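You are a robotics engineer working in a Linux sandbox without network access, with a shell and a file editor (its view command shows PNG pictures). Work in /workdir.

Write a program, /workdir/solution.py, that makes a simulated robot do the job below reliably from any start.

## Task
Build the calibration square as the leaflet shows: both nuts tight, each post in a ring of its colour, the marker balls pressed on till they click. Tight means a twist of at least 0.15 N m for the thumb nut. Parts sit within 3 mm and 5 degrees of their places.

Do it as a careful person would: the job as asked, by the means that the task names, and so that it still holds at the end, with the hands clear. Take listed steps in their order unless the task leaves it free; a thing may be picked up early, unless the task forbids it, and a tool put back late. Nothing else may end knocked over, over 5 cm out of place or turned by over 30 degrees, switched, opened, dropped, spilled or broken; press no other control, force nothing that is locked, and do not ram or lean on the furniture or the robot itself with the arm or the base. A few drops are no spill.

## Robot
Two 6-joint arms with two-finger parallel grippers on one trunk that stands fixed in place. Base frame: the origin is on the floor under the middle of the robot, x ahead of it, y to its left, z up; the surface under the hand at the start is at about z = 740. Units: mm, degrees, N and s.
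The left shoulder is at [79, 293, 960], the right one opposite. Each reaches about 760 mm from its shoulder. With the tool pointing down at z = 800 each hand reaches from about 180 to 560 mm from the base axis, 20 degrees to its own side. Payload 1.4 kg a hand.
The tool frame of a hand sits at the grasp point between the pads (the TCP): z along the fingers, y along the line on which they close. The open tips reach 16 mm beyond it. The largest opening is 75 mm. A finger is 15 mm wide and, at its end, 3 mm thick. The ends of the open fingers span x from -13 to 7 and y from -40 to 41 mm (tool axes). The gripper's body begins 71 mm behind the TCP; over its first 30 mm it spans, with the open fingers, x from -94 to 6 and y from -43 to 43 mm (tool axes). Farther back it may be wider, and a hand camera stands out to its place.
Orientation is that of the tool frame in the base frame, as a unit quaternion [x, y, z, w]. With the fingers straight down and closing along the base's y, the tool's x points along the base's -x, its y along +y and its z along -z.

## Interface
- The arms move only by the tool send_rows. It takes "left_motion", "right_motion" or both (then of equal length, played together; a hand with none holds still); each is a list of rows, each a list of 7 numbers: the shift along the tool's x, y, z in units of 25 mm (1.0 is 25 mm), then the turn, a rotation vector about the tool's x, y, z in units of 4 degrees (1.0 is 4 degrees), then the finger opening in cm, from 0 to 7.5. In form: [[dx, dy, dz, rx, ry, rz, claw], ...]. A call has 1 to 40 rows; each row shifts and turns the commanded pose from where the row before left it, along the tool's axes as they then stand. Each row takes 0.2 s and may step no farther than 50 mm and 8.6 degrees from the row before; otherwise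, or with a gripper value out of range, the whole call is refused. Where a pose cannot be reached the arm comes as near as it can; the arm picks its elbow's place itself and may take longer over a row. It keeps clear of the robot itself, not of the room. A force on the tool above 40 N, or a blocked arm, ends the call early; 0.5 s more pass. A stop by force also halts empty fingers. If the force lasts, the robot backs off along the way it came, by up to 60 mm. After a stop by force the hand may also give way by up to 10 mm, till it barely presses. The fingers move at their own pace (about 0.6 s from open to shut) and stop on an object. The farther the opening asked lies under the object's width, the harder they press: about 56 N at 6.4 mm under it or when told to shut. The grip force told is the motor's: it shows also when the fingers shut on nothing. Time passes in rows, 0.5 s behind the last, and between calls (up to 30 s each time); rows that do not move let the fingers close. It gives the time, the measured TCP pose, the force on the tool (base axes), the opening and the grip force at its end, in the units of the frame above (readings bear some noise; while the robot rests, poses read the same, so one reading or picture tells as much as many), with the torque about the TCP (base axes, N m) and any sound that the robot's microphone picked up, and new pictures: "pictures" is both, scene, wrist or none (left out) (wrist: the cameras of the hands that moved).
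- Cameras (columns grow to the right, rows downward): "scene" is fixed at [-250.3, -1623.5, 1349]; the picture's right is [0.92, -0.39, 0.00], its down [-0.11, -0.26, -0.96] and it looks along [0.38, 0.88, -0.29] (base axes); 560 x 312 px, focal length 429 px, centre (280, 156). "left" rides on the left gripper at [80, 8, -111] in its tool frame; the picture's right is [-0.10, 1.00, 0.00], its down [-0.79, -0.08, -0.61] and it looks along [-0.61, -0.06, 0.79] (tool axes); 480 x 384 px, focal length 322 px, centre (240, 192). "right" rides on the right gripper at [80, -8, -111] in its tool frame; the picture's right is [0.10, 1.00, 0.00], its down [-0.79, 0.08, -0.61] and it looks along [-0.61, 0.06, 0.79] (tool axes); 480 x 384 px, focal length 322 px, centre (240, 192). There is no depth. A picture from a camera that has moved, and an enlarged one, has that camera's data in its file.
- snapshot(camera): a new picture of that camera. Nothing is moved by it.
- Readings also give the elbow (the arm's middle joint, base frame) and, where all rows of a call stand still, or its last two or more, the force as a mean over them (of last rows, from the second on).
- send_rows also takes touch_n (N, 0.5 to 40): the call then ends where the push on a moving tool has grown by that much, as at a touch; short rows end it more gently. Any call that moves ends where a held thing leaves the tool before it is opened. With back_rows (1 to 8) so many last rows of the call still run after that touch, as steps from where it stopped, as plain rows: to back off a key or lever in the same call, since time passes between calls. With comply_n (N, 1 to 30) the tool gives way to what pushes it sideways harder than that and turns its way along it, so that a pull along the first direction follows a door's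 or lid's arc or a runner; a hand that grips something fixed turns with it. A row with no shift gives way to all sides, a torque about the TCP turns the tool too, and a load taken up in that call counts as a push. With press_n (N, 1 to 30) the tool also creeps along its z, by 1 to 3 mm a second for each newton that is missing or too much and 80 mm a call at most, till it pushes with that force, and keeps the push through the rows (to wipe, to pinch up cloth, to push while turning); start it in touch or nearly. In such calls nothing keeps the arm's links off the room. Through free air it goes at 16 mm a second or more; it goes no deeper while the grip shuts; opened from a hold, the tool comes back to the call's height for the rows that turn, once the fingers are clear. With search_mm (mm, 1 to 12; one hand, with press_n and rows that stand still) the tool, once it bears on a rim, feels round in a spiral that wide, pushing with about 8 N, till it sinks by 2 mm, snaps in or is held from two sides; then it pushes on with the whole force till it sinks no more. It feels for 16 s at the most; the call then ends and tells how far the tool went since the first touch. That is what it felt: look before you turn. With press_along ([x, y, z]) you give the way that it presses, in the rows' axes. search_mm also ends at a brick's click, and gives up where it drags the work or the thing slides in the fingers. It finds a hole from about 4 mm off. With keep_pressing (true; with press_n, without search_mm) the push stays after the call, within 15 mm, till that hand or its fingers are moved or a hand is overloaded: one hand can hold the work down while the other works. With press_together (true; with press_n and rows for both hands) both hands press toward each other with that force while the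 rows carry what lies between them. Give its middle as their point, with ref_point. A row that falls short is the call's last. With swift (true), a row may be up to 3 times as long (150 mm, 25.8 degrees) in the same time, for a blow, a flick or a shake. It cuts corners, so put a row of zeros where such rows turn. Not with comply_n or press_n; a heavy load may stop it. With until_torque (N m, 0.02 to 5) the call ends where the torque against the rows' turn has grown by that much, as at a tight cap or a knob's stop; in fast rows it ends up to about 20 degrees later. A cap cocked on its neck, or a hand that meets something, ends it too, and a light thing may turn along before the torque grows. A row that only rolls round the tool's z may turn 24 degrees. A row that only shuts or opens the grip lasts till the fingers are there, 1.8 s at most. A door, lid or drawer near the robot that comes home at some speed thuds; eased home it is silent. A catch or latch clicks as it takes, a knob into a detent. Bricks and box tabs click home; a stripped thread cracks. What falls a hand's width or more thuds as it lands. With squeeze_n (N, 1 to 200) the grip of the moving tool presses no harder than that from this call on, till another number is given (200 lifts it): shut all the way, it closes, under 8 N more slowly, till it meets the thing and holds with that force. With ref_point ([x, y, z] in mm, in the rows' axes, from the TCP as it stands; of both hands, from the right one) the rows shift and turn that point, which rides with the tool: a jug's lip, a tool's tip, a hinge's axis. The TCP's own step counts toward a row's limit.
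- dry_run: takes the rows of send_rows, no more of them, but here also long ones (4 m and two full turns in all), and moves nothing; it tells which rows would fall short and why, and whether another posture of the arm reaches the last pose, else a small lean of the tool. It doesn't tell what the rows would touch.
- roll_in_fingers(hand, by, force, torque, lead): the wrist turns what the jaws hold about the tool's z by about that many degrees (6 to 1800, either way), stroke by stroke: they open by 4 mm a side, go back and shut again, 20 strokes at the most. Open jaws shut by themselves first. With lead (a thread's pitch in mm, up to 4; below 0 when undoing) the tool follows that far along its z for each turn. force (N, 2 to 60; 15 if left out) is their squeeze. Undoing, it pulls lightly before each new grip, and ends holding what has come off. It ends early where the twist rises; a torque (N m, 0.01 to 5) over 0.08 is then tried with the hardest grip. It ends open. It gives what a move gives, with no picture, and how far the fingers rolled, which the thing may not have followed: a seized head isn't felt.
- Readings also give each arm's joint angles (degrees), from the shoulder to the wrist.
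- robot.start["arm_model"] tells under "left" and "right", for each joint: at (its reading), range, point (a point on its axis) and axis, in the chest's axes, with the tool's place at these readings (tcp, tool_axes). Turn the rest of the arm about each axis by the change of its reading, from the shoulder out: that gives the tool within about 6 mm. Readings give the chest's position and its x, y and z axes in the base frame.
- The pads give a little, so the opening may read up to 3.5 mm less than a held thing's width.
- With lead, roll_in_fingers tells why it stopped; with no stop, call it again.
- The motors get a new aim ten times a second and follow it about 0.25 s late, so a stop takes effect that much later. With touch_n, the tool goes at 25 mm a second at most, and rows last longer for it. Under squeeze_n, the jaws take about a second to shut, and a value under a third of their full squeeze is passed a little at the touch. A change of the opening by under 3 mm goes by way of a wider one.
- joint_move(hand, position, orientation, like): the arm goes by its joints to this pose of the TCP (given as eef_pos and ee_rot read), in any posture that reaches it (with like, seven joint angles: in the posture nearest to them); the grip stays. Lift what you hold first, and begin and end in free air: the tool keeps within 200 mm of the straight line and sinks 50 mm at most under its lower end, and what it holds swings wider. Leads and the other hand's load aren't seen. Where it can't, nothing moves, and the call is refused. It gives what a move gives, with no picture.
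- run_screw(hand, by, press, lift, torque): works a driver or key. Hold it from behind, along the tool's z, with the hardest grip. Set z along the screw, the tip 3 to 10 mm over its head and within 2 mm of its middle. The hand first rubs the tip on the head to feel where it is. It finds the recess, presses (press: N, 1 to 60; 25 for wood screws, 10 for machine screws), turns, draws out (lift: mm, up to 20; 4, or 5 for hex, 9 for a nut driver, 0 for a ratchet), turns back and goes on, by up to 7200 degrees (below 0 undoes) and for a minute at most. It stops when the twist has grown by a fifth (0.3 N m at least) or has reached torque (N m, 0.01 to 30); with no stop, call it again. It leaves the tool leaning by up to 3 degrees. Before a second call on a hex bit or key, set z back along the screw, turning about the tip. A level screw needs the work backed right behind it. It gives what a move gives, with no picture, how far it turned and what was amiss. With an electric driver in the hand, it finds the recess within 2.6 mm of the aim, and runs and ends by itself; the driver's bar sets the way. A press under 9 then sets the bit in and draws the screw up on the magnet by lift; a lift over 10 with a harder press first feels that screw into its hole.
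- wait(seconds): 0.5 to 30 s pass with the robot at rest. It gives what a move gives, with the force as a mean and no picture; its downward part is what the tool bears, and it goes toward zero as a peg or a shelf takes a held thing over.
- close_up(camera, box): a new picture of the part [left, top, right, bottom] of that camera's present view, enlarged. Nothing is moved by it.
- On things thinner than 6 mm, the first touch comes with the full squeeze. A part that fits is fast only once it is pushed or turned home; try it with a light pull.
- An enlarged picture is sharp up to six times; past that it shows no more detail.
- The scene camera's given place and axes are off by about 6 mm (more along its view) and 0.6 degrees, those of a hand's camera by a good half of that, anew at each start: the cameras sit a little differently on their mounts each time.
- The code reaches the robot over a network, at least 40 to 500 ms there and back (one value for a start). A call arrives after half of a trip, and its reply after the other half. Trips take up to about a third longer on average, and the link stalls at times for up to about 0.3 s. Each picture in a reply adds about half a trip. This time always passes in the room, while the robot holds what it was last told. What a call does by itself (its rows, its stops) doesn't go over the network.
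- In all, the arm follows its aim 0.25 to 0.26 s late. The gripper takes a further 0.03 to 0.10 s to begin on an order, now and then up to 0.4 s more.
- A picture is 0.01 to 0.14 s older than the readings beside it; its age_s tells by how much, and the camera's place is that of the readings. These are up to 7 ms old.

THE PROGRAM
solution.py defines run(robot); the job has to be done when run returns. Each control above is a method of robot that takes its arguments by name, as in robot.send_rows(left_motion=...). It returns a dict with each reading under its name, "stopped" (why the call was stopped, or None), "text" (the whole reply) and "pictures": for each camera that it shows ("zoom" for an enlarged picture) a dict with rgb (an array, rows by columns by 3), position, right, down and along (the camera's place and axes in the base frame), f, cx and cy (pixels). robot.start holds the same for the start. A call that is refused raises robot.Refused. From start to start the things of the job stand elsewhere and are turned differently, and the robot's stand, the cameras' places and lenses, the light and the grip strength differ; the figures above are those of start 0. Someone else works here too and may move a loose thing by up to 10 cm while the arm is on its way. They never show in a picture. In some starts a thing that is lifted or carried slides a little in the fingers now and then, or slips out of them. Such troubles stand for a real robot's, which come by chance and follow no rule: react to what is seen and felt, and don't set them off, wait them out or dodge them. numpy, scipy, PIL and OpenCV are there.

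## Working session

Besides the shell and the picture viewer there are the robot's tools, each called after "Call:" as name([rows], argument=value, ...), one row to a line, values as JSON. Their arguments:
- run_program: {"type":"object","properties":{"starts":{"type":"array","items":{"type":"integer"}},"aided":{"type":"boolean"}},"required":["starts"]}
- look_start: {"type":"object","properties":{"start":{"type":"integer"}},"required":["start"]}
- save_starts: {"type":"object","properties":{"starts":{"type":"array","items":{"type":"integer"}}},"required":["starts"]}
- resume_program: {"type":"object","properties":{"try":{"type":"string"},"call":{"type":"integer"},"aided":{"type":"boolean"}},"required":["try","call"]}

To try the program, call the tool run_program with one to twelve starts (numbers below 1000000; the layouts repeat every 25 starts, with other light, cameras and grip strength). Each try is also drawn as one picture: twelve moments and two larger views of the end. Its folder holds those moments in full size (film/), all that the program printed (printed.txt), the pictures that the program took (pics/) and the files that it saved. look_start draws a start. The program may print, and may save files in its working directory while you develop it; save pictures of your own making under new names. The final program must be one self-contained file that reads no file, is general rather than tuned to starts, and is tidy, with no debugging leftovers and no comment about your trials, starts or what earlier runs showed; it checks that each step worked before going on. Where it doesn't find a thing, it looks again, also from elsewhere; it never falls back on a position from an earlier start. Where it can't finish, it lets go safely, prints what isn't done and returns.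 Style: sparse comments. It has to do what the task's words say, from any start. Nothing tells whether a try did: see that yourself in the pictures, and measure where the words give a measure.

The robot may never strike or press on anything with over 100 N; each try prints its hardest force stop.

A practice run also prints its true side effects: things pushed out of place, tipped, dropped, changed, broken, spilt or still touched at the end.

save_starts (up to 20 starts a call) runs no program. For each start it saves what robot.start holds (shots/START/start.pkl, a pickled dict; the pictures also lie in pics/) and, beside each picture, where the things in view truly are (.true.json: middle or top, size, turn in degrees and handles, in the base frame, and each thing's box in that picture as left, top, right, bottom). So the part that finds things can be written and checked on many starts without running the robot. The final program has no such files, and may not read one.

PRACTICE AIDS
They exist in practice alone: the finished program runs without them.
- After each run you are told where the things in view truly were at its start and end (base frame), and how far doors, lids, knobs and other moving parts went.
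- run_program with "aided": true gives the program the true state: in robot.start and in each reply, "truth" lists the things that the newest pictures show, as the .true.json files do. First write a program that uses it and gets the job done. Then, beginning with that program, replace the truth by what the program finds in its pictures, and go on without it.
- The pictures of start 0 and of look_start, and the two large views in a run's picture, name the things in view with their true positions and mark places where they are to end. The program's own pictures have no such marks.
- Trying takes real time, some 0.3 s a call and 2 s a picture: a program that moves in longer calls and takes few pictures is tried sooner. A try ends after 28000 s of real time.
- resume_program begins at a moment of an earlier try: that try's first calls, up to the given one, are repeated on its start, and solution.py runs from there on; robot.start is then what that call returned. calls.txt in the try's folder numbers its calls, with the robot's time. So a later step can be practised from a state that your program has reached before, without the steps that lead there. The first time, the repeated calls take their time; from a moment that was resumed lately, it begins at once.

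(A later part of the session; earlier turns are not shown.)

```bash
cd /workdir; cat src/i_planning.py
```

```text
# ---------------------------------------------------------------- choosing grasps and ways

# Point between the pads, turn of the closing line, width there, the point's place along the fingers, and a cost.
GRASPS = {
    "corner piece": [(point, turn + flip, 32, 10, 0.0) for point, turn in (((27, 0, 9), 0), ((0, 27, 9), 90))
                     for flip in (0, 180)],
    **{kind: [((x, 0, 11), flip, 32, 8, (x - 100) / 70) for x in range(100, int(LENGTH[kind]), 27) for flip in (0, 180)]
       + [((x, 0, 15), flip, 32, 10, 2.0) for x in (30, 60) for flip in (0, 180)] for kind in RINGS},
    "nut": [((0, 0, 11), 0, 25.5, 10, 0.0)],
    "level": [((0, 0, 16), 0, 16, 11, 0.0), ((0, 0, 16), 90, 44, 11, 1.5)],
    "ball": [((0, 0, 17.5), 0, 21, 9, 0.0)],
    **{colour + " post": [((0, 0, z), 0, 13, 6, z / 100) for z in sorted({25, min(top - 7, 43)})]
       for colour, top in POST_TOP.items()}}
TIP_ENDS = np.array([(-4.5, 0, 16), (6, 0, 16)])
LEEWAY = 13


def variants(kind, pose):
    """The poses that look the same."""
    if SHAPES[kind].spin == 0 and pose.lean > 20:
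        return [pose]
    return [pose * Pose(R=rz(a)) for a in range(0, 360, SHAPES[kind].spin or 15)]


def clearance(cloud, tool, opening, floor=TABLE):
    """How much room the hand has, beyond what its bulkier parts need anyway."""
    near = tool.local(cloud)
    near = near[(np.abs(near - [0, 0, -110]) < [130, 85, 160]).all(1)]
    solids = hand_shape(round(opening)).solids + WRIST_SHAPE.solids
    return min(min(solid.distance(near).min(initial=40), tool(solid.corners)[:, 2].min() - floor + 6) - need
               for solid, need in zip(solids, (0, 1, 0, 1, 7, 9, 9)))


def clear_of_body(aim):
    """Whether the robot would let the hand be aimed there."""
    near = aim.local(ROBOT_BODY)
    return all(solid.distance(near).min() > 12 for solid in hand_shape(40).solids + WRIST_SHAPE.solids[:1])


def load_clearance(cloud, shape, pose):
    near = pose.local(cloud)
    near = near[((near > shape.corners.min(0) - 30) & (near < shape.corners.max(0) + 30)).all(1)]
    return min([solid.distance(near).min(initial=30) for solid in shape.solids]
               + [pose(shape.corners)[:, 2].min() - TABLE])


def strain(q):
    edge = np.minimum(q - LOWEST, HIGHEST - q)
    return 0.4 * ramp(-edge, -15, -3).sum() + ramp(-q[2], -45, -12) + 0.002 * abs(q[4]) + 0.001 * abs(q[5])


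def stance(arm, poses, hold, opening, rise, cloud, floor):
    """The cost and the best of a part's equal poses for one hold."""
    options, best = [], (np.inf, None)
    for pose in poses:
        tool = pose * hold
        q = arm.joints_for(tool, margin=3)
        above = None if q is None else arm.joints_for(tool.raised(rise), margin=2)
        if above is not None:
            failures = sum(norm(miss[:3]) < 25 and norm(miss[3:]) < 20 for miss in map(tool.minus, arm.failed_at))
            options.append(((strain(q) + strain(above)) / 2 + 0.7 * failures, pose))
    for cost, pose in sorted(options, key=lambda option: option[0]):
        if cost >= best[0]:
            break
        gap = clearance(cloud, pose * hold, opening, floor)
        if gap > 1.5 and cost + 0.3 * max(5 - gap, 0) < best[0]:
            best = cost + 0.3 * max(5 - gap, 0), pose
    return best


def glance(tool):
    """How far from straight down the hand's camera looks."""
    return angle_between(tool.R @ [-0.61, 0, 0.79], -UP)


def slanted_holds():
    """Holds on a standing ball with one finger lower than the other, which reach farther out."""
    point, _, width, _, _ = GRASPS["ball"][0]
    for tilt, roll in itertools.product((-24, -30, -36), (-90, -60, -35, 35, 60, 90)):
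        yield Pose(point, ry(tilt) @ DOWN @ rz(roll)) * Pose((-0.75, 0, -12)), width, 3 + abs(tilt * roll) / 2000


def holds(kind, start, goal, floors):
    """Poses of the tool on the part that point downward at both ends, with width and cost."""
    lying = SHAPES[kind].spin == 0 and start.lean > 20
    if kind == "ball" and not lying and goal.lean < 20:
        yield from slanted_holds()
    for point, turn, width, bite, cost in GRASPS[kind]:
        for tilt, flip in itertools.product(range(-180, 180, 3), (0, 180) if lying else (0,)):
            hold = Pose(point, rz(turn + flip) @ ry(tilt) @ DOWN) * Pose((-0.75, 0, -bite))
            tools = [start * hold, goal * hold]
            leans = [180 - tool.lean for tool in tools]
            if max(leans) > 55 or max(abs(tool.R[2, 1]) for tool in tools) > 0.15 or max(leans) < 29 and tilt % 12:
                continue
            back = max(0, *[(floor + 1.5 - tool(TIP_ENDS)[:, 2].min()) / -tool.R[2, 2]
                            for tool, floor in zip(tools, floors)])
            if bite + back < 15:
                yield hold * Pose((0, 0, -back)), width, cost + (sum(leans) / 70) ** 1.5 + ramp(glance(tools[1]), 65, 90)


class Move:
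    def __init__(self, cost, arm, thing, start, goal, hold, width, rise):
        self.cost, self.arm, self.thing, self.start, self.goal = cost, arm, thing, start, goal
        self.hold, self.width, self.rise = hold, width, rise


class Drag(Move):
    """Draws a flat thing over the bench with the shut fingers behind its far edge."""

    LENGTH = 80

    def __init__(self, arm, thing, start, hold, way):
        super().__init__(0, arm, thing, start, None, hold, -LEEWAY, 42)
        self.shift = self.LENGTH * way

    def swept(self):
        """The poses that the thing slides through."""
        thing, pose = self.thing, self.start
        spread = surface(thing.kind)[:, :2].var(0).sum()
        for _ in range(8):
            middle = pose(thing.shape.middle)
            lever = cross(UP, (pose * self.hold)(16 * UP) - middle)
            step = np.linalg.solve(np.eye(3) + np.outer(lever, lever) / spread, self.shift / 8)
            pose = pose.turned(rz(np.degrees(lever @ step / spread)), middle).shifted(step)
            yield pose

    def room(self, cloud):
        """How near the hand or the thing comes to some points."""
        tool = (self.start * self.hold).raised(5)
        return min([clearance(cloud, tool.shifted(part * self.shift), 0) for part in np.linspace(0, 1, 5)]
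                   + [load_clearance(cloud + 30 * UP, self.thing.shape, pose.raised(30)) for pose in self.swept()])


def drags(arm, thing):
    """The ways in which an arm can hook a flat thing."""
    own = thing.pose(surface(thing.kind))
    for (point, turn, width, *_), start in itertools.product(GRASPS[thing.kind], variants(thing.kind, thing.pose)):
        edge = Pose(point, rz(turn)) * Pose((0, width / 2, 0))
        edge.p[2] = max(solid.corners[:, 2].max() for solid in thing.shape.solids if solid.distance(edge.p) < 1.5)
        way = -(start * edge).R[:, 1]
        if way @ unit(arm.base - start(point)) < 0.5:
            continue
        for lean, slant, roll in itertools.product((20, 30, 38, 44, 50), (-20, 0, 20), (10, -10, 170, 190)):
            for beyond in range(6, 28, 3):
                hold = edge * Pose((0, beyond, -7), rz(slant) @ rx(lean) @ DOWN @ rz(roll)) * Pose(-16 * UP)
                drag, tool = Drag(arm, thing, start, hold, way), start * hold
                if any(arm.joints_for(p, margin=3) is None for p in (tool, tool.shifted(drag.shift))):
                    break
                drag.cost = stance(arm, [start], hold, 0, drag.rise, own, TABLE)[0] + lean / 50 + abs(slant) / 100
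                if drag.cost < np.inf:
                    yield drag
                    break


def reach_cost(arm, points):
    """A rough cost of working at points."""
    r = norm(np.asarray(points)[..., :2] - arm.base[:2])
    return ramp(r, 440, 520) * 0.5 + ramp(r, 500, 530) * 0.3 + ramp(r, 520, 640) + 9 * (r > 660)


def carry_cost(arms, a, b):
    here, there = np.broadcast_arrays(*[np.stack([reach_cost(arm, p) for arm in arms], -1) for p in (a, b)])
    return np.minimum((here + there).min(-1), 1.6 + here.min(-1) + there.min(-1))


def route(arm, goal, cloud, opening):
    """Stops from the arm's aim to the joints goal that keep the hand and its load clear."""
    def lifted(q, height, tuck):
        up = arm.joints_for(arm.tool_at(q).raised(height)) if height else q
        if up is None:
            up, tuck = q, max(tuck, height / 250)
        stops = [] if up is q else [up]
        return stops + [up + tuck * ([up[0], 5, 100, 75, 0, up[5]] - up)] if tuck else stops

    def gap_at(q):
        tool = arm.tool_at(q)
        load = load_clearance(cloud, arm.held.shape, tool * arm.grip) if arm.held else np.inf
        return min(clearance(cloud, tool, opening), load)

    start, best = arm.aim + arm.sag(arm.aim), (-np.inf, None)
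    heights = np.array([arm.tool_at(q).p[2] for q in (start, goal)])
    ends = gap_at(start), gap_at(goal)
    for lift, tuck in ((None, 0), (0, 0), (20, 0), (45, 0), (20, 0.3), (75, 0), (60, 0.3), (60, 0.6), (90, 1)):
        rises = (0, 0) if lift is None else np.clip(min(heights.max(), heights.min() + 60) + lift - heights, 0, 100)
        stops = [start, *lifted(start, rises[0], tuck), *lifted(goal, rises[1], tuck)[::-1], goal]
        worst = np.inf
        for a, b in zip(stops, stops[1:]):
            for q in np.linspace(a, b, int(np.abs((b - a) * [1, 1, 1, 0.6, 0.5, 0.5]).max() / 2) + 2)[1:]:
                apart = [np.abs(q - end)[[0, 4, 5]].max() for end in (start, goal)]
                need = min(12, *[max(gap, 0) - 0.5 + far for gap, far in zip(ends, apart)])
                worst = min(worst, gap_at(q) - need)
                if worst < min(best[0], 0):
                    break
        if worst >= 0:
            return stops[1:]
        best = max(best, (worst, stops[1:]), key=lambda option: option[0])
    if best[0] < -7:
        raise Trouble("no free way")
    return best[1]
```

```bash
cd /workdir; cat src/j_job.py
```

```text
# ---------------------------------------------------------------- the job

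SURVEY = {
    "left": [(0, 2, 118, 66, -10, 40), (14, 28, 86, 60, 24, 68), (-4, 26, 88, 50, -32, 86),
             (-40, 40, 64, 60, -2, 60), (-40, 50, 52, 80, -18, 14), (-6, 18, 102, 38, 8, -24),
             (-28, 48, 68, 78, 38, -32), (-52, 38, 68, 78, -4, -94), (-20, 30, 88, 42, 20, -94),
             (6, 12, 122, 32, 38, -82), (10, 22, 88, 60, 24, -94), (30, 40, 78, 80, 24, -58)],
    "right": [(-22, 40, 64, 82, -16, 66), (-14, 16, 118, 42, -40, 70), (-4, 16, 102, 38, -8, 78),
              (40, 46, 56, 72, 12, 92), (16, 36, 86, 74, -28, 36), (34, 40, 64, 58, 10, -6),
              (36, -2, 112, 54, 10, -26), (16, 26, 92, 44, -4, -74), (-8, 26, 90, 44, 28, -98),
              (-18, 0, 132, 22, 30, -106), (-24, 10, 106, 54, 14, -92), (-26, 26, 88, 72, -16, -100)]}
FLAT = ("corner piece", *RINGS)

# How deep a part goes in after its first touch, the point of it that goes in first, and how high that may stay.
SEATS = {"corner piece": (0, ORIGIN, 8), **{kind: (STUD_TOP - 10, (STUD, 0, 10), 3) for kind in RINGS},
         "nut": (STUD_TOP - THREAD, ORIGIN, 2.5), "level": (POCKET_DEPTH, ORIGIN, 3), "ball": (PIN, ORIGIN, 4.5),
         **{colour + " post": (SOCKET, ORIGIN, 3) for colour in POST_TOP}}


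class Place:
    """Where a part belongs, on the place of the part that carries it."""

    def __init__(self, kind, carrier, at=(0, 0, 0), yaw=0):
        self.kind, self.carrier, self.offset = kind, carrier, Pose(at, rz(yaw))
        self.thing, self.tight = None, False

    @property
    def target(self):
        return self.carrier.pose * self.offset if self.carrier else self.offset

    @property
    def pose(self):
        return self.thing.pose if self.thing else self.target

    @property
    def base(self):
        """The flat part that this one is on."""
        return self.carrier if self.carrier.kind in FLAT else self.carrier.base

    def carries(self, other):
        return other is self or other.carrier is not None and self.carries(other.carrier)


def leaflet():
    corner = Place("corner piece", None)
    arms = [Place("long arm", corner), Place("short arm", corner, yaw=90)]
    posts = [Place(colour + " post", arm, (x, 0, DECK - SOCKET)) for arm in arms for x, colour in RINGS[arm.kind]]
    posts.append(Place("gold post", corner, (0, 0, DECK - SOCKET)))
    return [[corner], arms, [Place("nut", arm, (STUD, 0, THREAD)) for arm in arms],
            [Place("level", arm, (POCKET[arm.kind], 0, DECK - POCKET_DEPTH)) for arm in arms], posts,
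            [Place("ball", post, (0, 0, POST_TOP[post.kind.split()[0]])) for post in posts]]


def settle(thing):
    """Sets a resting thing's pose flat on what it rests on."""
    if thing.perched:
        return
    floor = min((TABLE, TABLE + HOLDER, thing.floor + 3), key=lambda z: abs(z - thing.floor))
    floor = thing.floor if floor == thing.floor + 3 else floor
    thing.pose = thing.pose.turned(swing(thing.pose.R @ thing.rest.R[2], UP), thing.middle).raised(floor - thing.floor)


class Workplace:
    """What is known of the bench and the parts, and the choice of the next move."""

    def __init__(self, robot):
        self.robot, self.arms = robot, [Arm(robot, "left"), Arm(robot, "right")]
        self.steps = leaflet()
        self.places = [place for step in self.steps for place in step]
        self.things, self.bench, self.site = [], None, None

    @property
    def loose(self):
        return [thing for thing in self.things if all(place.thing is not thing for place in self.places)]

    def besides(self, *things):
        return [thing for thing in self.things if thing not in things]

    def screens(self, thing, *ignored):
        return [(other.shape, other.pose) for other in self.besides(thing, *ignored)
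                if norm(other.middle - thing.middle) < 200]

    # ------------------------------------------------------------ looking about

    def parking(self, arm):
        return np.array([35.0 * arm.sign, 2, 95, 80, 0, 0])

    def park(self, arm):
        if np.abs(arm.aim - self.parking(arm)).max() > 3:
            self.go(arm, self.parking(arm))

    def travel(self, arm, q, opening=None, picture=False):
        self.park(self.arms[arm is self.arms[0]])
        return self.go(arm, q, opening, picture)

    def go(self, arm, q, opening=None, picture=False):
        widest = max(arm.opening, opening or 0) if not arm.held else arm.width
        stops = route(arm, q, self.bench.cloud(self.besides(arm.held)), widest) if self.bench else [q]
        return arm.glide(stops, opening, picture=picture)

    def survey(self):
        looks = []
        for arm in self.arms:
            arm.glide([self.parking(arm)], 0, 170)
        for arm in self.arms:
            for q in SURVEY[arm.side]:
                looks.append(Look(arm, arm.glide([np.array(q, float)], 0, 170, True)))
            arm.glide([self.parking(arm)], 0, 170)
        balance(looks)
        self.things = find_things(self.arms, looks)
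        for thing in self.things:
            thing.sightings = []
            settle(thing)
        self.bench = Bench(looks, self.things)
        note("found", len(self.things))

    def views_of(self, point, count, distance=270.0, arms=None):
        """Pictures of a point from different sides."""
        cloud, options, taken = self.bench.cloud(self.things), [], []
        for farther, sides in ((0, [0]), (60, [0]), (60, [-0.4, 0.4]), (130, [-0.4, 0, 0.4])):
            if len(options) >= 2 * count:
                break
            for arm, yaw, tilt, side in itertools.product(arms or self.arms, range(0, 360, 20), (-15, 0, 15, 30), sides):
                eye = Pose(R=rz(yaw) @ DOWN @ ry(tilt)) * arm.eye()
                ray = eye.R @ unit([side, -0.2, 1])
                tool = Pose(point - (distance + farther) * ray, eye.R) * arm.eye().inverse
                q = arm.joints_for(tool, margin=3)
                if (q is not None and not arm.held and ray[2] < -0.6 and clearance(cloud, tool, 0) > 18
                        and not self.bench.hides(point, (tool * arm.eye()).p)):
                    options.append((strain(q) + ray[2] + farther / 150, arm, q, ray))
        for _ in range(count if options else 0):
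            _, arm, q, ray = min(options, key=lambda o: o[0] + norm(o[2] - o[1].aim) / 300 + sum(
                2 * ramp(-angle_between(o[3], other), -50, 0) for other in taken))
            taken.append(ray)
            yield Look(arm, self.travel(arm, q, 0, picture=True))

    def seek(self, kind, near=None, ignored=()):
        """Finds a loose thing that is not on the list: around a point first, then all over the bench."""
        spots = [np.array([x, y, TABLE]) for y in range(-520, 500, 165) for x in (280, 470, 650)]
        if near is not None:
            spots.sort(key=lambda spot: norm(spot - near))
        looks = []
        for point, count in [(near, 4)] * (near is not None) + [(spot, 2) for spot in spots]:
            for look in self.views_of(np.r_[point[:2], TABLE + 10], count):
                look.decks = [thing for thing in self.besides(*ignored) if thing.kind in FLAT and kind not in FLAT]
                looks.append(look)
                before = [Thing(kind, thing.pose) for thing in ignored if thing and thing.kind == kind]
                found = [new for new in recount(looks[-4:], before, kinds=[kind]) if len(new.sightings) > 1
                         and not any(overlap(known, new) for known in self.besides(*ignored))]
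                if found:
                    thing = min(found, key=lambda new: norm(new.middle - point))
                    thing.sightings = []
                    settle(thing)
                    note("found", kind, thing.pose.p, thing.pose.yaw, thing.pose.lean, len(looks))
                    return thing
        raise Trouble(f"cannot find a {kind}")

    def find_again(self, thing):
        try:
            self.things.append(self.seek(thing.kind, thing.middle, [thing]))
        finally:
            self.things.remove(thing)

    def notice(self, look, *ignored):
        """Doubts the loose things that should show in a picture and do not."""
        for thing in self.loose:
            ray = look.camera.p - thing.middle
            if (thing not in ignored and norm(ray) < 380 and ray[2] > 0.5 * norm(ray)
                    and not self.bench.hides(thing.middle, look.camera.p)):
                points, screens = thing.pose(surface(thing.kind)[::3]), self.screens(thing, look.arm.held)
                if look.sees(points, screens, 3).mean() > (0.6 if thing.kind in RINGS else 0.95):
                    fit = Fit([look], thing.shape, thing.pose, [4, 4, 1, 0.3, 0.3, 3], 5, screens)
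                    thing.doubtful = fit.support < 0.35
                    if thing.doubtful: note("doubt", thing.kind, thing.pose.p); show(look, [(thing.shape, thing.pose)])

    # ------------------------------------------------------------ planning

    def direct(self, thing, start, goal, floor=TABLE, allowed=lambda hold: True):
        """The best single grasp that takes a thing from start to goal, or None."""
        others, best = self.besides(thing), None
        here = self.bench.cloud(others + [Thing(thing.kind, start)])
        if Thing(thing.kind, start).floor > TABLE + 4:
            here = here[(here[:, 2] != TABLE + 18) | (norm(here[:, :2] - start.p[:2]) > 35)]
        there = self.bench.cloud(others + [Thing(thing.kind, goal)])
        there = there[there[:, 2] > floor + 1]
        ends = [(pose, cloud[norm(cloud - pose(thing.shape.middle)) < 320], z) for pose, cloud, z in
                ((goal, there, floor), (start, here, Thing(thing.kind, start).floor))]
        options = sorted(holds(thing.kind, start, goal, (ends[1][2], floor)), key=lambda option: option[2])
        for (hold, width, cost), arm in itertools.product(options, self.arms):
            if not allowed(hold) or reach_cost(arm, np.array([(start * hold).p, (goal * hold).p])).max() > 5:
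                continue
            poses = []
            rise = max(SEATS[thing.kind][0] + 28, 36, *[
                pose(thing.shape.corners)[:, 2].max() - (pose * hold)(TIP_ENDS)[:, 2].min() + 20 for pose in (start, goal)])
            for pose, cloud, z in ends:
                if cost < (best.cost if best else np.inf):
                    more, pose = stance(arm, variants(thing.kind, pose), hold, width + LEEWAY, rise, cloud, z)
                    cost += more
                    poses.append(pose)
            if cost < (best.cost if best else np.inf):
                best = Move(cost, arm, thing, poses[1], poses[0], hold, width, rise)
        return best

    def into(self, thing, start, place):
        def allowed(hold):
            if start.lean > 20:
                return place.kind != "ball"
            return (glance(hold) < 68 and abs(hold.R[2, 1]) < 0.1 and hold.lean > (150 if place.kind == "nut" else 143)
                    and (place.kind not in RINGS or 85 < hold.p[0] < 190))
        return self.direct(thing, start, place.target, TABLE if place.kind in FLAT else TABLE + DECK, allowed)

    def free_spots(self, thing, turns):
        """For each turn of the thing, its pose about the origin, the spots where it fits and their costs."""
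        ghosts = [Thing(place.kind, place.pose) for place in self.places if place.kind in FLAT]
        room = self.bench.room_among(self.besides(thing) + ghosts)
        spots = GROUND[::4, ::4].reshape(-1, 3)[room[::4, ::4].ravel() > 22]
        for R in turns:
            pose = Pose(-(R @ thing.shape.middle) * [1, 1, 0] - (thing.shape.corners @ R[2]).min() * UP, R)
            free = room[self.bench.cells(spots[:, None] + pose(surface(thing.kind)[::5]))].min(1)
            cost = ramp(-free, -50, -15) + ramp(-spots[:, 0], -290, -200) + norm(spots - thing.middle) / 2000
            yield pose, spots[free > 14], cost[free > 14]

    def aside(self, thing):
        """A move to a free spot from which the thing can go on to one of its places."""
        kind, shape, options = thing.kind, thing.shape, []
        places = [place for place in self.places if place.kind == kind and not place.thing]
        turns = [rz(yaw) @ rest.R for rest in RESTS[kind] if rest.lean < 10 or thing.pose.lean > 10
                 for yaw in (range(0, 360, 30) if shape.spin > 30 or rest.lean > 10 else [0])]
        for pose, spots, cost in self.free_spots(thing, turns):
            cost += carry_cost(self.arms, thing.middle, spots) + np.min(
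                [carry_cost(self.arms, spots, place.target(shape.middle)) for place in places], 0)
            cost += 3 * ((pose.lean > 10) != (kind in ("blue post", "gold post")))
            options += [(c, pose.shifted(p)) for c, p in zip(cost, spots)]
        classes, fallback = ([], []), None
        for _, pose in sorted(options, key=lambda option: option[0]):
            tried = classes[int(pose.lean > 10)]
            if len(tried) > 40 or any(norm(pose(shape.middle) - other(shape.middle)) < 50
                                      and norm(pose.minus(other)[3:]) < 20 for other in tried):
                continue
            tried.append(pose)
            move = self.direct(thing, thing.pose, pose)
            if move and (self.direct(thing, pose, Pose.flat(*pose.p[:2])) if kind == "ball" and pose.lean > 10
                         else any(self.into(thing, pose, place) for place in places)):
                return move
            fallback = fallback or move
        return fallback or self.draw_near(thing)

    def draw_near(self, thing):
        """A drag that brings a flat thing within reach, or a move that clears the way for it."""
        loose = [other for other in self.loose if other is not thing]
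        fixed, options = self.bench.cloud(self.besides(thing, *loose)), []
        ways = [drag for arm in self.arms * (thing.shape.spin > 0) for drag in drags(arm, thing)]
        for drag in sorted(ways, key=lambda way: way.cost):
            if drag.cost < min([np.inf] + [option[0] for option in options]) and drag.room(fixed) > 2:
                blocking = [other for other in loose if drag.room(other.pose(surface(other.kind))) < 5]
                options.append((drag.cost + sum(1 + 9 * (other.kind in FLAT) for other in blocking), drag, blocking))
        if not options:
            raise Trouble(f"cannot get hold of the {thing.kind}")
        _, drag, blocking = min(options, key=lambda option: option[0])
        small = [other for other in blocking if other.kind not in FLAT]
        return self.aside(small[0]) if small and thing.kind in FLAT else drag

    def blockers(self, place, thing):
        def gap(other):
            points = place.target.local(other.pose(surface(other.kind)))
            return min(solid.distance(points).min() for solid in SHAPES[place.kind].solids)
        return [other for other in self.loose if other is not thing and gap(other) < 14]

    def choose_site(self):
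        """Where on the bench to build: within reach, with little to clear away."""
        corner = next(thing for thing in self.things if thing.kind == "corner piece")
        root = self.places[0]
        root.offset = Pose()
        outline = np.vstack([place.pose(surface(place.kind)[::9]) for place in self.places[:3]])
        owners = np.array([place.kind for place in self.places[:3] for _ in surface(place.kind)[::9]])
        features = {place: place.pose(SHAPES[place.kind].middle) for place in self.places}
        sites = [corner.pose] + [Pose.flat(x, y, yaw) for x in range(230, 560, 20) for y in range(-300, 301, 20)
                                 for yaw in range(0, 360, 15)]
        R, p = np.array([site.R for site in sites]), np.array([site.p for site in sites])

        def spread(points):
            return np.einsum("sij,nj->sni", R, np.atleast_2d(points)) + p[:, None]
        cells = self.bench.cells(spread(outline))
        room, crossed = self.bench.room[cells].min(1), []
        cost = 1.5 * (np.arange(len(sites)) > 0) + 50 * (room < 8) + ramp(-room, -40, -10)
        for thing in self.things:
            if thing is not corner:
                gap = (ndimage.distance_transform_edt(~self.bench.covered([thing], 0)) * CELL)[cells]
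                if thing.kind in RINGS:
                    cost += 1.5 * (gap[:, owners == "corner piece"].min(1) < 22)
                    crossed.append(gap[:, owners != thing.kind].min(1) < 22)
                else:
                    cost += 1.3 * (gap.min(1) < 22) + 0.2 * (gap.min(1) < 40)
        cost += 1.5 * np.all(crossed, 0)
        for place, point in features.items():
            points = spread(point)[:, 0]
            sources = [thing.middle for thing in self.things if thing.kind == place.kind]
            if sources:
                cost += np.mean([carry_cost(self.arms, source, points) for source in sources], 0)
            if place.kind == "nut":
                cost += 9 * ramp(np.min([norm(points[:, :2] - arm.base[:2]) for arm in self.arms], 0), 440, 500)
            cost += (2.5 if place.kind == "nut" else 0.4) * ramp(-points[:, 0], -305, -225)
        best, tried = (np.inf, None), []
        for i in np.argsort(cost):
            if cost[i] > best[0] or len(tried) > 14:
                break
            if any(norm(sites[i].p - site.p) < 45 and abs(wrap(sites[i].yaw - site.yaw)) < 20 for site in tried):
                continue
            tried.append(sites[i])
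            root.offset, total, kept = sites[i], cost[i], self.things
            for place in self.places[0 if i else 1:3]:
                for thing in [thing for thing in kept if thing.kind == place.kind]:
                    self.things = [thing]
                    move = self.into(thing, thing.pose, place)
                    total += min(move.cost, 2.5) if move else 2.5
            self.things = kept
            best = min(best, (total, i))
        root.offset = self.site = sites[best[1]]
        note("site", root.offset.p, root.offset.yaw, best)
        if best[1] == 0:
            root.thing = corner

    def next_move(self, step):
        """The next move toward a step, and the place it fills (None if it only puts a thing aside)."""
        places = [place for place in step if not place.thing]
        things = [thing for thing in self.loose if any(place.kind == thing.kind for place in places)]
        things.sort(key=lambda thing: min(norm(thing.middle - arm.base) for arm in self.arms), reverse=True)
        for thing in things:
            moves = [(self.into(thing, thing.pose, place), place) for place in places
                     if place.kind == thing.kind and not self.blockers(place, thing)]
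            moves = [(move, place) for move, place in moves if move]
            if moves:
                return min(moves, key=lambda option: option[0].cost)
        blocking = [other for thing in things for place in places if place.kind == thing.kind
                    for other in self.blockers(place, thing)]
        return self.aside(min(blocking, key=lambda other: other.kind in FLAT) if blocking else things[-1]), None
```

```bash
cd /workdir; cat src/l_handling.py; cat src/z_run.txt
```

```text
# ---------------------------------------------------------------- handling the parts

class Descent:
    """Lowers the held thing to its goal, watching one point of it."""

    STEP = 6.5

    def __init__(self, arm, goal, point):
        self.arm, self.goal, self.point, self.tool = arm, goal, point, goal * arm.grip.inverse

    @property
    def miss(self):
        return (self.arm.tool * self.arm.grip)(self.point) - self.goal(self.point)

    def joints(self, miss):
        return self.arm.must_reach(self.tool.shifted(miss), 1)

    def line_up(self, height, allowed):
        for trial in range(7):
            self.arm.approach(self.tool.raised(height), 12)
            if norm(self.miss[:2]) < allowed + 0.08 * trial and self.miss[2] > height - 2.5:
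                break
        note("  hover", trial, self.miss - height * UP)
        self.lead = self.arm.aim - self.joints(self.miss * [0.5, 0.5, 1])

    def sink(self):
        """Goes down in short steps, so that the push stays light. Ends where the thing stops."""
        while True:
            height = self.miss[2]
            aims = eased(self.arm.aim, self.joints((height - self.STEP) * UP) + self.lead, 3)
            self.arm.follow(aims + aims[-1:])
            print(" %.1f,%.1f,%.1f" % tuple(self.miss), end="")
            if not -4 < self.miss[2] < height - 3:
                return

    def push(self, force):
        arm = self.arm
        aim = arm.q + arm.yielding(arm.q, force, arm.grip(self.point)) - arm.sag(arm.q)
        reply = arm.follow(eased(arm.aim, aim, 3) + [aim])
        note(" pushed", force, self.miss, arm.force, extras(reply))
        return reply

    def wiggle(self):
        """Frees an arm that is on its stud but has caught on the corner's block or dowel."""
        arm = self.arm
        for way in ((1, 5, 0), (1, -5, 0), (5, 0, 0), (-4, 0, 0)):
            line = arm.line(arm.tool, self.goal.R @ way - self.miss * [1, 1, 0], 2.0)
            aims = arm.track(line - arm.sag(arm.q), 1.0, 0.02)
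            arm.follow(aims + aims[-1:])
            note("wiggled", self.goal.R.T @ self.miss)
            if self.miss[2] < 7.5:
                break
        self.sink()

    def feel_in(self, slack):
        self.sink()
        for _ in range(2):
            height = self.miss[2]
            if self.arm.held.kind in RINGS and 7 < height < 14:
                self.wiggle()
            elif height > slack:
                self.push(5 if self.arm.held.kind in RINGS else 8)
                if self.miss[2] < height - 1.5:
                    self.sink()
        note("  sunk", turn_of(self.arm.tool.R @ self.tool.R.T), self.arm.force)
        return self.miss[2] <= slack and (slack > 7 or norm(self.miss[:2]) < 4 and self.miss[2] > -3.8)

    def click_on(self, slack):
        """A ball that has clicked holds on to its post, and must not be lifted again."""
        arm = self.arm
        arm.clicked = False
        with contextlib.suppress(Stopped):
            self.sink()
            for force in (8, 12, 16):
                if not arm.clicked and -2.5 < self.miss[2] < (PIN + 2 if force < 10 else slack):
                    self.push(force)
        return arm.clicked


class Job(Inspection):
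    def come_down(self, arm, tool, rise, allowed):
        for _ in range(4):
            arm.approach(tool, rise)
            miss = tool.inverse * arm.tool
            if np.all(np.abs(miss.p) < allowed):
                break
            note("  again", miss.p)
            arm.lift(rise)

    def reach_for(self, move):
        """Looks at a thing from close by and brings the fingers to it."""
        arm, thing, hold = move.arm, move.thing, move.hold
        thing.pose = move.start
        lookout = (thing.pose * hold).raised(move.rise - 10)
        hidden = self.bench.hides(thing.middle, (lookout * arm.eye()).p)
        looks = list(self.views_of(thing.middle, 2 * hidden, arms=[arm]))
        self.travel(arm, arm.must_reach(lookout.raised(10)), move.width + LEEWAY)
        look = Look(arm, arm.approach(lookout, 10, picture=True))
        fit = measure(looks or [look], thing.kind, thing.pose, 5, self.screens(thing), 2 if thing.perched else 0.15,
                      0.15 if thing.kind in RINGS else 0.4)
        show(look, [(thing.shape, fit.pose if fit else thing.pose)])
        if not fit:
            raise Lost(thing)
        self.notice(look, thing)
        note("seen", offset(thing, fit.pose, thing.pose), fit.support, fit.count)
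        thing.pose = without_spin(thing, fit.pose, thing.pose)
        settle(thing)
        self.come_down(arm, thing.pose * hold, move.rise - 10, [2.0, 3.0, 2.0])

    def drag(self, move):
        arm, thing = move.arm, move.thing
        self.reach_for(move)
        thing.doubtful, thing.pose = True, [*move.swept()][-1]
        arm.follow(arm.track(arm.line(arm.tool, move.shift, 4.0), 1.5))
        note("dragged", arm.tool.p, arm.force)
        arm.lift(move.rise)

    def pick(self, move):
        arm, thing, hold = move.arm, move.thing, move.hold
        self.reach_for(move)
        arm.set_opening(0)
        miss = (thing.pose * hold).inverse * arm.tool
        if not move.width - 4.5 < arm.width < move.width + 2:
            raise Lost(thing)
        arm.grip = (hold * Pose(miss.p * [1, 0, 1], ry(turn_of(miss.R)[1]))).inverse
        arm.held = thing
        arm.lift(move.rise)
        note("closed", arm.width, miss.p)

    def look_from(self, arm, tool):
        self.travel(arm, arm.must_reach(tool.raised(10)))
        return Look(arm, arm.approach(tool, 10, picture=True))

    def first_free(self, arm, options, default):
        """The cheapest of some poses that the hand can take with its load."""
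        cloud = self.bench.cloud(self.besides(arm.held))
        for _, pose in sorted(options, key=lambda option: option[0]):
            if (all(arm.joints_for(p, margin=2) is not None for p in (pose, pose.raised(10))) and min(
                    clearance(cloud, pose, arm.width), load_clearance(cloud, arm.held.shape, pose * arm.grip)) > 10):
                return pose
        return default

    def vantage(self, arm, tool, thing):
        """The pose next to tool from which the camera sees a thing past the hand's load."""
        toward = (thing.middle - tool.p) * [1, 1, 0]
        poses = [tool.shifted(part * toward + side * tool.R[:, 1] + rise * UP) for part, side, rise in
                 itertools.product((0, 0.3, 0.6, 0.9), (0, -45, 45, -80, 80), (0, 30, 60))]
        return self.first_free(arm, [(norm(pose.p - tool.p) / 400 - min(arm.share_seen(pose, thing), 0.75), pose)
                                     for pose in poses], tool)

    def over_bare_bench(self, arm, tool):
        """The pose next to tool from which the camera sees the hand's load against the bare bench."""
        room, options = self.bench.room_among(self.besides(arm.held)), []
        for distance, way, rise in itertools.product((45, 80, 120), ring_points(8), (15, 50)):
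            pose = tool.shifted(distance * way + rise * UP)
            eye = (pose * arm.eye()).p
            rays = (pose * arm.grip)(surface(arm.held.kind)[::5]) - eye
            behind = eye + rays * ((TABLE - eye[2]) / np.minimum(rays[:, 2:], -1))
            options.append((norm(pose.p - tool.p) / 25 - np.minimum(room[self.bench.cells(behind)], 25).mean(), pose))
        return self.first_free(arm, options, tool)

    def check_grip(self, look):
        """Whether the held thing sits in the fingers as it did."""
        arm, thing, pose = look.arm, look.arm.held, look.tool * look.arm.grip
        fit = Fit([look], HELD[thing.kind], pose, [0.7, 0.7, 0.7, 0.3, 1.0, 0.7], 2.5, frame=look.tool.R)
        note("grip", np.kron(np.eye(2), look.tool.R.T) @ offset(thing, fit.pose, pose), fit.support, fit.count)
        good = fit.support > (0.8 if thing.kind == "ball" else 0.6) and norm(offset(thing, fit.pose, pose)[:3]) < 1.2
        if good:
            arm.grip = look.tool.inverse * without_spin(thing, fit.pose, pose)
        look.screens.append((thing.shape, look.tool * arm.grip))
        return good

    def find_grip(self, look):
        """Measures a held thing that may have slid down or swung between the pads."""
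        arm, thing, tool, best = look.arm, look.arm.held, look.tool, (0.4, None)
        for turn, drop in itertools.product((0, 7, -7, 15, -15, 25, -25), (0, 4, 8, 12, 17)):
            if best[0] < 0.85:
                start = (tool * Pose(10 * UP, ry(turn)) * Pose(-10 * UP) * arm.grip).raised(-drop)
                fit = Fit([look], HELD[thing.kind], start, [0.7, 0.7, 4, 5 if turn else 2, 0.3, 0.7], 4,
                          frame=rz(heading(tool.R[:, 1])))
                best = max(best, (fit.support - 0.1 * (turn != 0) - drop / 300, fit.pose), key=lambda option: option[0])
        show(look, [(HELD[thing.kind], best[1] or tool * arm.grip)])
        if not best[1]:
            raise Trouble(f"cannot see the {thing.kind} in the fingers")
        note("REGRIP", np.kron(np.eye(2), tool.R.T) @ offset(thing, best[1], tool * arm.grip), best[0])
        arm.grip = tool.inverse * without_spin(thing, best[1], tool * arm.grip)

    def sight(self, arm, goal, place):
        """Carries the thing to its goal and looks at both. Gives the goal as it is seen."""
        depth = SEATS[place.kind][0] if place else 0
        base = place and place.carrier and place.base
        for first in (True, False):
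            lookout = (goal * arm.grip.inverse).raised(depth + (28 if "post" in arm.held.kind else 16))
            aside = base and arm.share_seen(lookout, base.thing) < 0.3
            if aside:
                lookout = self.vantage(arm, lookout.raised(8), base.thing)
            look = self.look_from(arm, lookout)
            if self.check_grip(look) or not first:
                break
            self.find_grip(self.look_from(arm, self.over_bare_bench(arm, lookout)))
        if base:
            spin = 15 * round((place.target.inverse * goal).yaw / 15)
            goal = self.see_target(look, place) * Pose(R=rz(spin))
        self.notice(look, arm.held)
        del look.screens[-1]
        show(look, [(HELD[arm.held.kind], look.tool * arm.grip)] + ([(SEATED[place.carrier.kind], place.carrier.pose)] if base else []))
        if aside:
            self.travel(arm, arm.must_reach((goal * arm.grip.inverse).raised(depth + 20)))
        return goal

    def put(self, arm, goal, place):
        """Brings the held thing down on its goal, trying a little beside it if it does not go in."""
        depth, key, slack = SEATS[place.kind] if place else (0, ORIGIN, 8)
        for trial in range(9):
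            goal = self.sight(arm, goal, place)
            beside = rz(137 * trial)[:, 0] * np.clip(0.3 * (trial - 1), 0, 1.2)
            descent = Descent(arm, goal.shifted(beside), key if depth else arm.grip.inverse.p)
            descent.line_up(depth + 3.5, 0.5 if depth else 2.5)
            if not place and arm.held.shape.spin == 0:
                arm.approach(descent.tool.raised(0.5), 12)
                return descent
            if descent.click_on(slack) if place and place.kind == "ball" else descent.feel_in(slack):
                return descent
            arm.lift(depth + 20 - descent.miss[2])
        raise Trouble(f"the {arm.held.kind} does not go in")

    def let_go(self, descent, place, rise):
        arm, thing = descent.arm, descent.arm.held
        arm.relax()
        pose = descent.goal.shifted(descent.miss * [1, 1, 0])
        arm.set_opening(arm.width + LEEWAY - 2)
        thing.pose, arm.held = pose, None
        if place:
            place.thing = thing
        look = Look(arm, arm.lift(rise - 5, picture=True))
        if place and place.kind not in FLAT:
            thing.doubtful = not self.sits([look], place)
        else:
            fit = Fit([look], thing.shape, pose, [3, 3, 2, 1, 1, 3], 4, self.screens(thing))
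            note("left at", offset(thing, fit.pose, pose), fit.support, fit.count, extras(arm.reply))
            thing.pose = without_spin(thing, fit.pose, pose)
            thing.doubtful = fit.support < 0.5 or place and norm(offset(thing, fit.pose, pose)) > 4.5
            settle(thing)
        show(look, [(SEATED[thing.kind], thing.pose)])
        self.notice(look, thing)

    def transfer(self, move, place):
        """Takes a thing to its goal. A pose of the hand at which that fails is less likely to be chosen again."""
        arm = move.arm
        note('MOVE', move.thing.kind, arm.side, 'place' if place else 'aside', move.start.p, move.goal and move.goal.p, move.cost, 180 - (move.start * move.hold).lean)
        try:
            if isinstance(move, Drag):
                return self.drag(move)
            if not arm.held:  # dev
                self.pick(move)  # dev
            # final: self.pick(move)
            checkpoint(self, move, place)
            self.let_go(self.put(arm, move.goal, place), place, move.rise)
        except Trouble:
            arm.failed_at.append((move.goal if arm.held else move.start) * move.hold)
            raise

    # ------------------------------------------------------------ squaring and tightening

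    def screwing(self, place, push, arms):
        cloud = self.bench.cloud(self.besides(place.thing))
        best = max((Screwing(arm, place, cloud, push) for arm in arms), key=lambda option: len(option.yaws))
        if len(best.yaws) < 12:
            raise Trouble("no room to turn the nut")
        return best

    def square_up(self, place):
        """Takes the play out of an arm by pinching it where it should lie."""
        for _ in range(4):
            if not self.sits(list(self.views_of(place.pose((45, 0, DECK)), 2, 190)), place):
                raise Lost(place.thing)
            if abs(wrap(place.pose.yaw - place.target.yaw)) < 0.6:
                return
            cloud, options = self.bench.cloud(self.things), []
            for arm, x, flip, tilt in itertools.product(self.arms, range(110, int(LENGTH[place.kind]) - 10, 20),
                                                        (0, 180), (-30, -15, 0, 15, 30)):
                hold = Pose((x, 0, 13), rz(flip) @ ry(tilt) @ DOWN) * Pose((0, 0, -9))
                cost, _ = stance(arm, [place.target], hold, 32 + LEEWAY, 30, cloud, TABLE)
                options.append((cost + abs(tilt) / 100 - x / 150, arm, place.target * hold))
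            cost, arm, tool = min(options, key=lambda option: option[0])
            if cost == np.inf:
                return
            self.travel(arm, arm.must_reach(tool.raised(30)), 32 + LEEWAY)
            self.come_down(arm, tool, 14, [3, 0.6, 3])
            arm.set_opening(0)
            note("pinched", (tool.inverse * arm.tool).p, arm.width)
            arm.set_opening(32 + LEEWAY)
            arm.lift(30)

    def turn_nut(self, place):
        high = nut_height(place) > NEARLY_DOWN + 0.5
        if not high:
            self.square_up(place.carrier)
        screwing = self.screwing(place, 10 if high else 22, self.arms)
        arm, yaw = screwing.arm, screwing.yaws[-1]
        self.travel(arm, arm.must_reach(screwing.tool(yaw).raised(35)), 40)
        look = Look(arm, arm.approach(screwing.tool(yaw).raised(22), 10, picture=True))
        fit = Fit([look], place.thing.shape, place.pose, [3, 3, 0.5, 0.2, 0.2, 1], 4)
        note("nut", fit.pose.p - place.pose.p, fit.support)
        if fit.support < 0.5:
            raise Lost(place.thing)
        place.thing.pose = Pose(fit.pose.p)
        self.come_down(arm, screwing.tool(yaw), 20, [1.5, 1.0, 1.5])
        screwing.run_down() if high else screwing.tighten()
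        place.tight = not high
        arm.lift(35)

    # ------------------------------------------------------------ setting things right

    def set_down(self, arm):
        """Puts the held thing on a free spot, as it sits in the fingers."""
        thing, cloud = arm.held, self.bench.cloud(self.besides(arm.held))
        thing.pose = arm.tool * arm.grip
        level = swing(thing.pose.R @ thing.rest.R[2], UP) @ thing.pose.R
        options = [(c + 2 * reach_cost(arm, p), pose.shifted(p)) for pose, spots, cost in self.free_spots(
            thing, [rz(yaw) @ level for yaw in range(0, 360, 30)]) for c, p in zip(cost, spots)]
        for _, pose in sorted(options, key=lambda option: option[0]):
            tool = pose * arm.grip.inverse
            if stance(arm, [pose], arm.grip.inverse, arm.width + LEEWAY, 40, cloud, TABLE - 20)[0] < 1:
                pose = pose.raised(max(0, TABLE + 1 - tool(hand_shape(round(arm.width)).corners)[:, 2].min()))
                self.travel(arm, arm.must_reach((pose * arm.grip.inverse).raised(25)))
                descent = Descent(arm, pose, arm.grip.inverse.p)
                descent.line_up(12, 3)
                descent.sink()
                return self.let_go(descent, None, 40)
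        raise Trouble(f"no room to put the {thing.kind} down")

    def withdraw(self, arm):
        """Frees the hand after a step that went wrong."""
        arm.resume()
        if arm.held:
            arm.held.pose = arm.tool * arm.grip
            if arm.width < 6:
                arm.held.doubtful, arm.held = True, None
        if arm.tool.p[2] < TABLE + 130:
            if not arm.held and arm.opening == 0 and arm.width > 3:
                arm.set_opening(arm.width + LEEWAY)
            if arm.joints_for(arm.tool.raised(30)) is not None:
                arm.lift(30)
        if arm.held:
            self.set_down(arm)

    def advance(self):
        """Does the next thing. False once nothing is left to do."""
        if self.bench is None:
            self.survey()
        for thing in self.things:
            if thing.doubtful:
                places = [place for place in self.places if place.thing is thing]
                self.inspect(places) if places else self.find_again(thing)
                return True
        for kind, count in KIT.items():
            if sum(thing.kind == kind for thing in self.things) < count:
                self.things.append(self.seek(kind))
                return True
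        if self.site is None:
            self.choose_site()
        checkpoint(self)
        for step in self.steps:
            loose_nuts = [place for place in step if place.kind == "nut" and not place.tight]
            if not all(place.thing for place in step):
                self.transfer(*self.next_move(step))
            elif loose_nuts:
                self.turn_nut(max(loose_nuts, key=nut_height))
            else:
                continue
            return True
        self.inspect(self.places)
        return not all(place.thing for place in self.places)

    def undone(self):
        return [f"{place.kind} {'not tight' if place.thing else 'not in place'}" for place in self.places
                if not place.thing or place.kind == "nut" and not place.tight]

    def build(self):
        """Works until the square is built, or until nothing has come of many steps. True if it is built."""
        fewest, idle, troubled = np.inf, 0, False
        while idle < 24:
            left = len(self.undone()) + sum(not place.thing for place in self.places)
            fewest, idle = min(fewest, left), 0 if left < fewest else idle + 1
            try:
                for arm in self.arms * troubled:
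                    self.withdraw(arm)
                troubled = False
                if not self.advance():
                    return True
            except (Trouble, ValueError, self.robot.Refused) as trouble:
                note("TROUBLE:", trouble, '' if isinstance(trouble, Trouble) else traceback.format_exc()[-700:])
                idle, troubled = idle + 2, True
                if isinstance(trouble, Lost):
                    trouble.thing.doubtful = True
        return False

    def finish(self):
        """Puts down what is still held and takes both hands out of the way."""
        for arm in self.arms:
            for step in (self.withdraw, self.park):
                with contextlib.suppress(Trouble, self.robot.Refused):
                    step(arm)



def run(robot):
    job, built = Job(robot), False
    try:
        built = job.build()
    except Exception as error:
        print("Stopped by an error:", repr(error))
    job.finish()
    print("The square is built." if built else "Not done: " + (", ".join(job.undone()) or "the last check") + ".")
```

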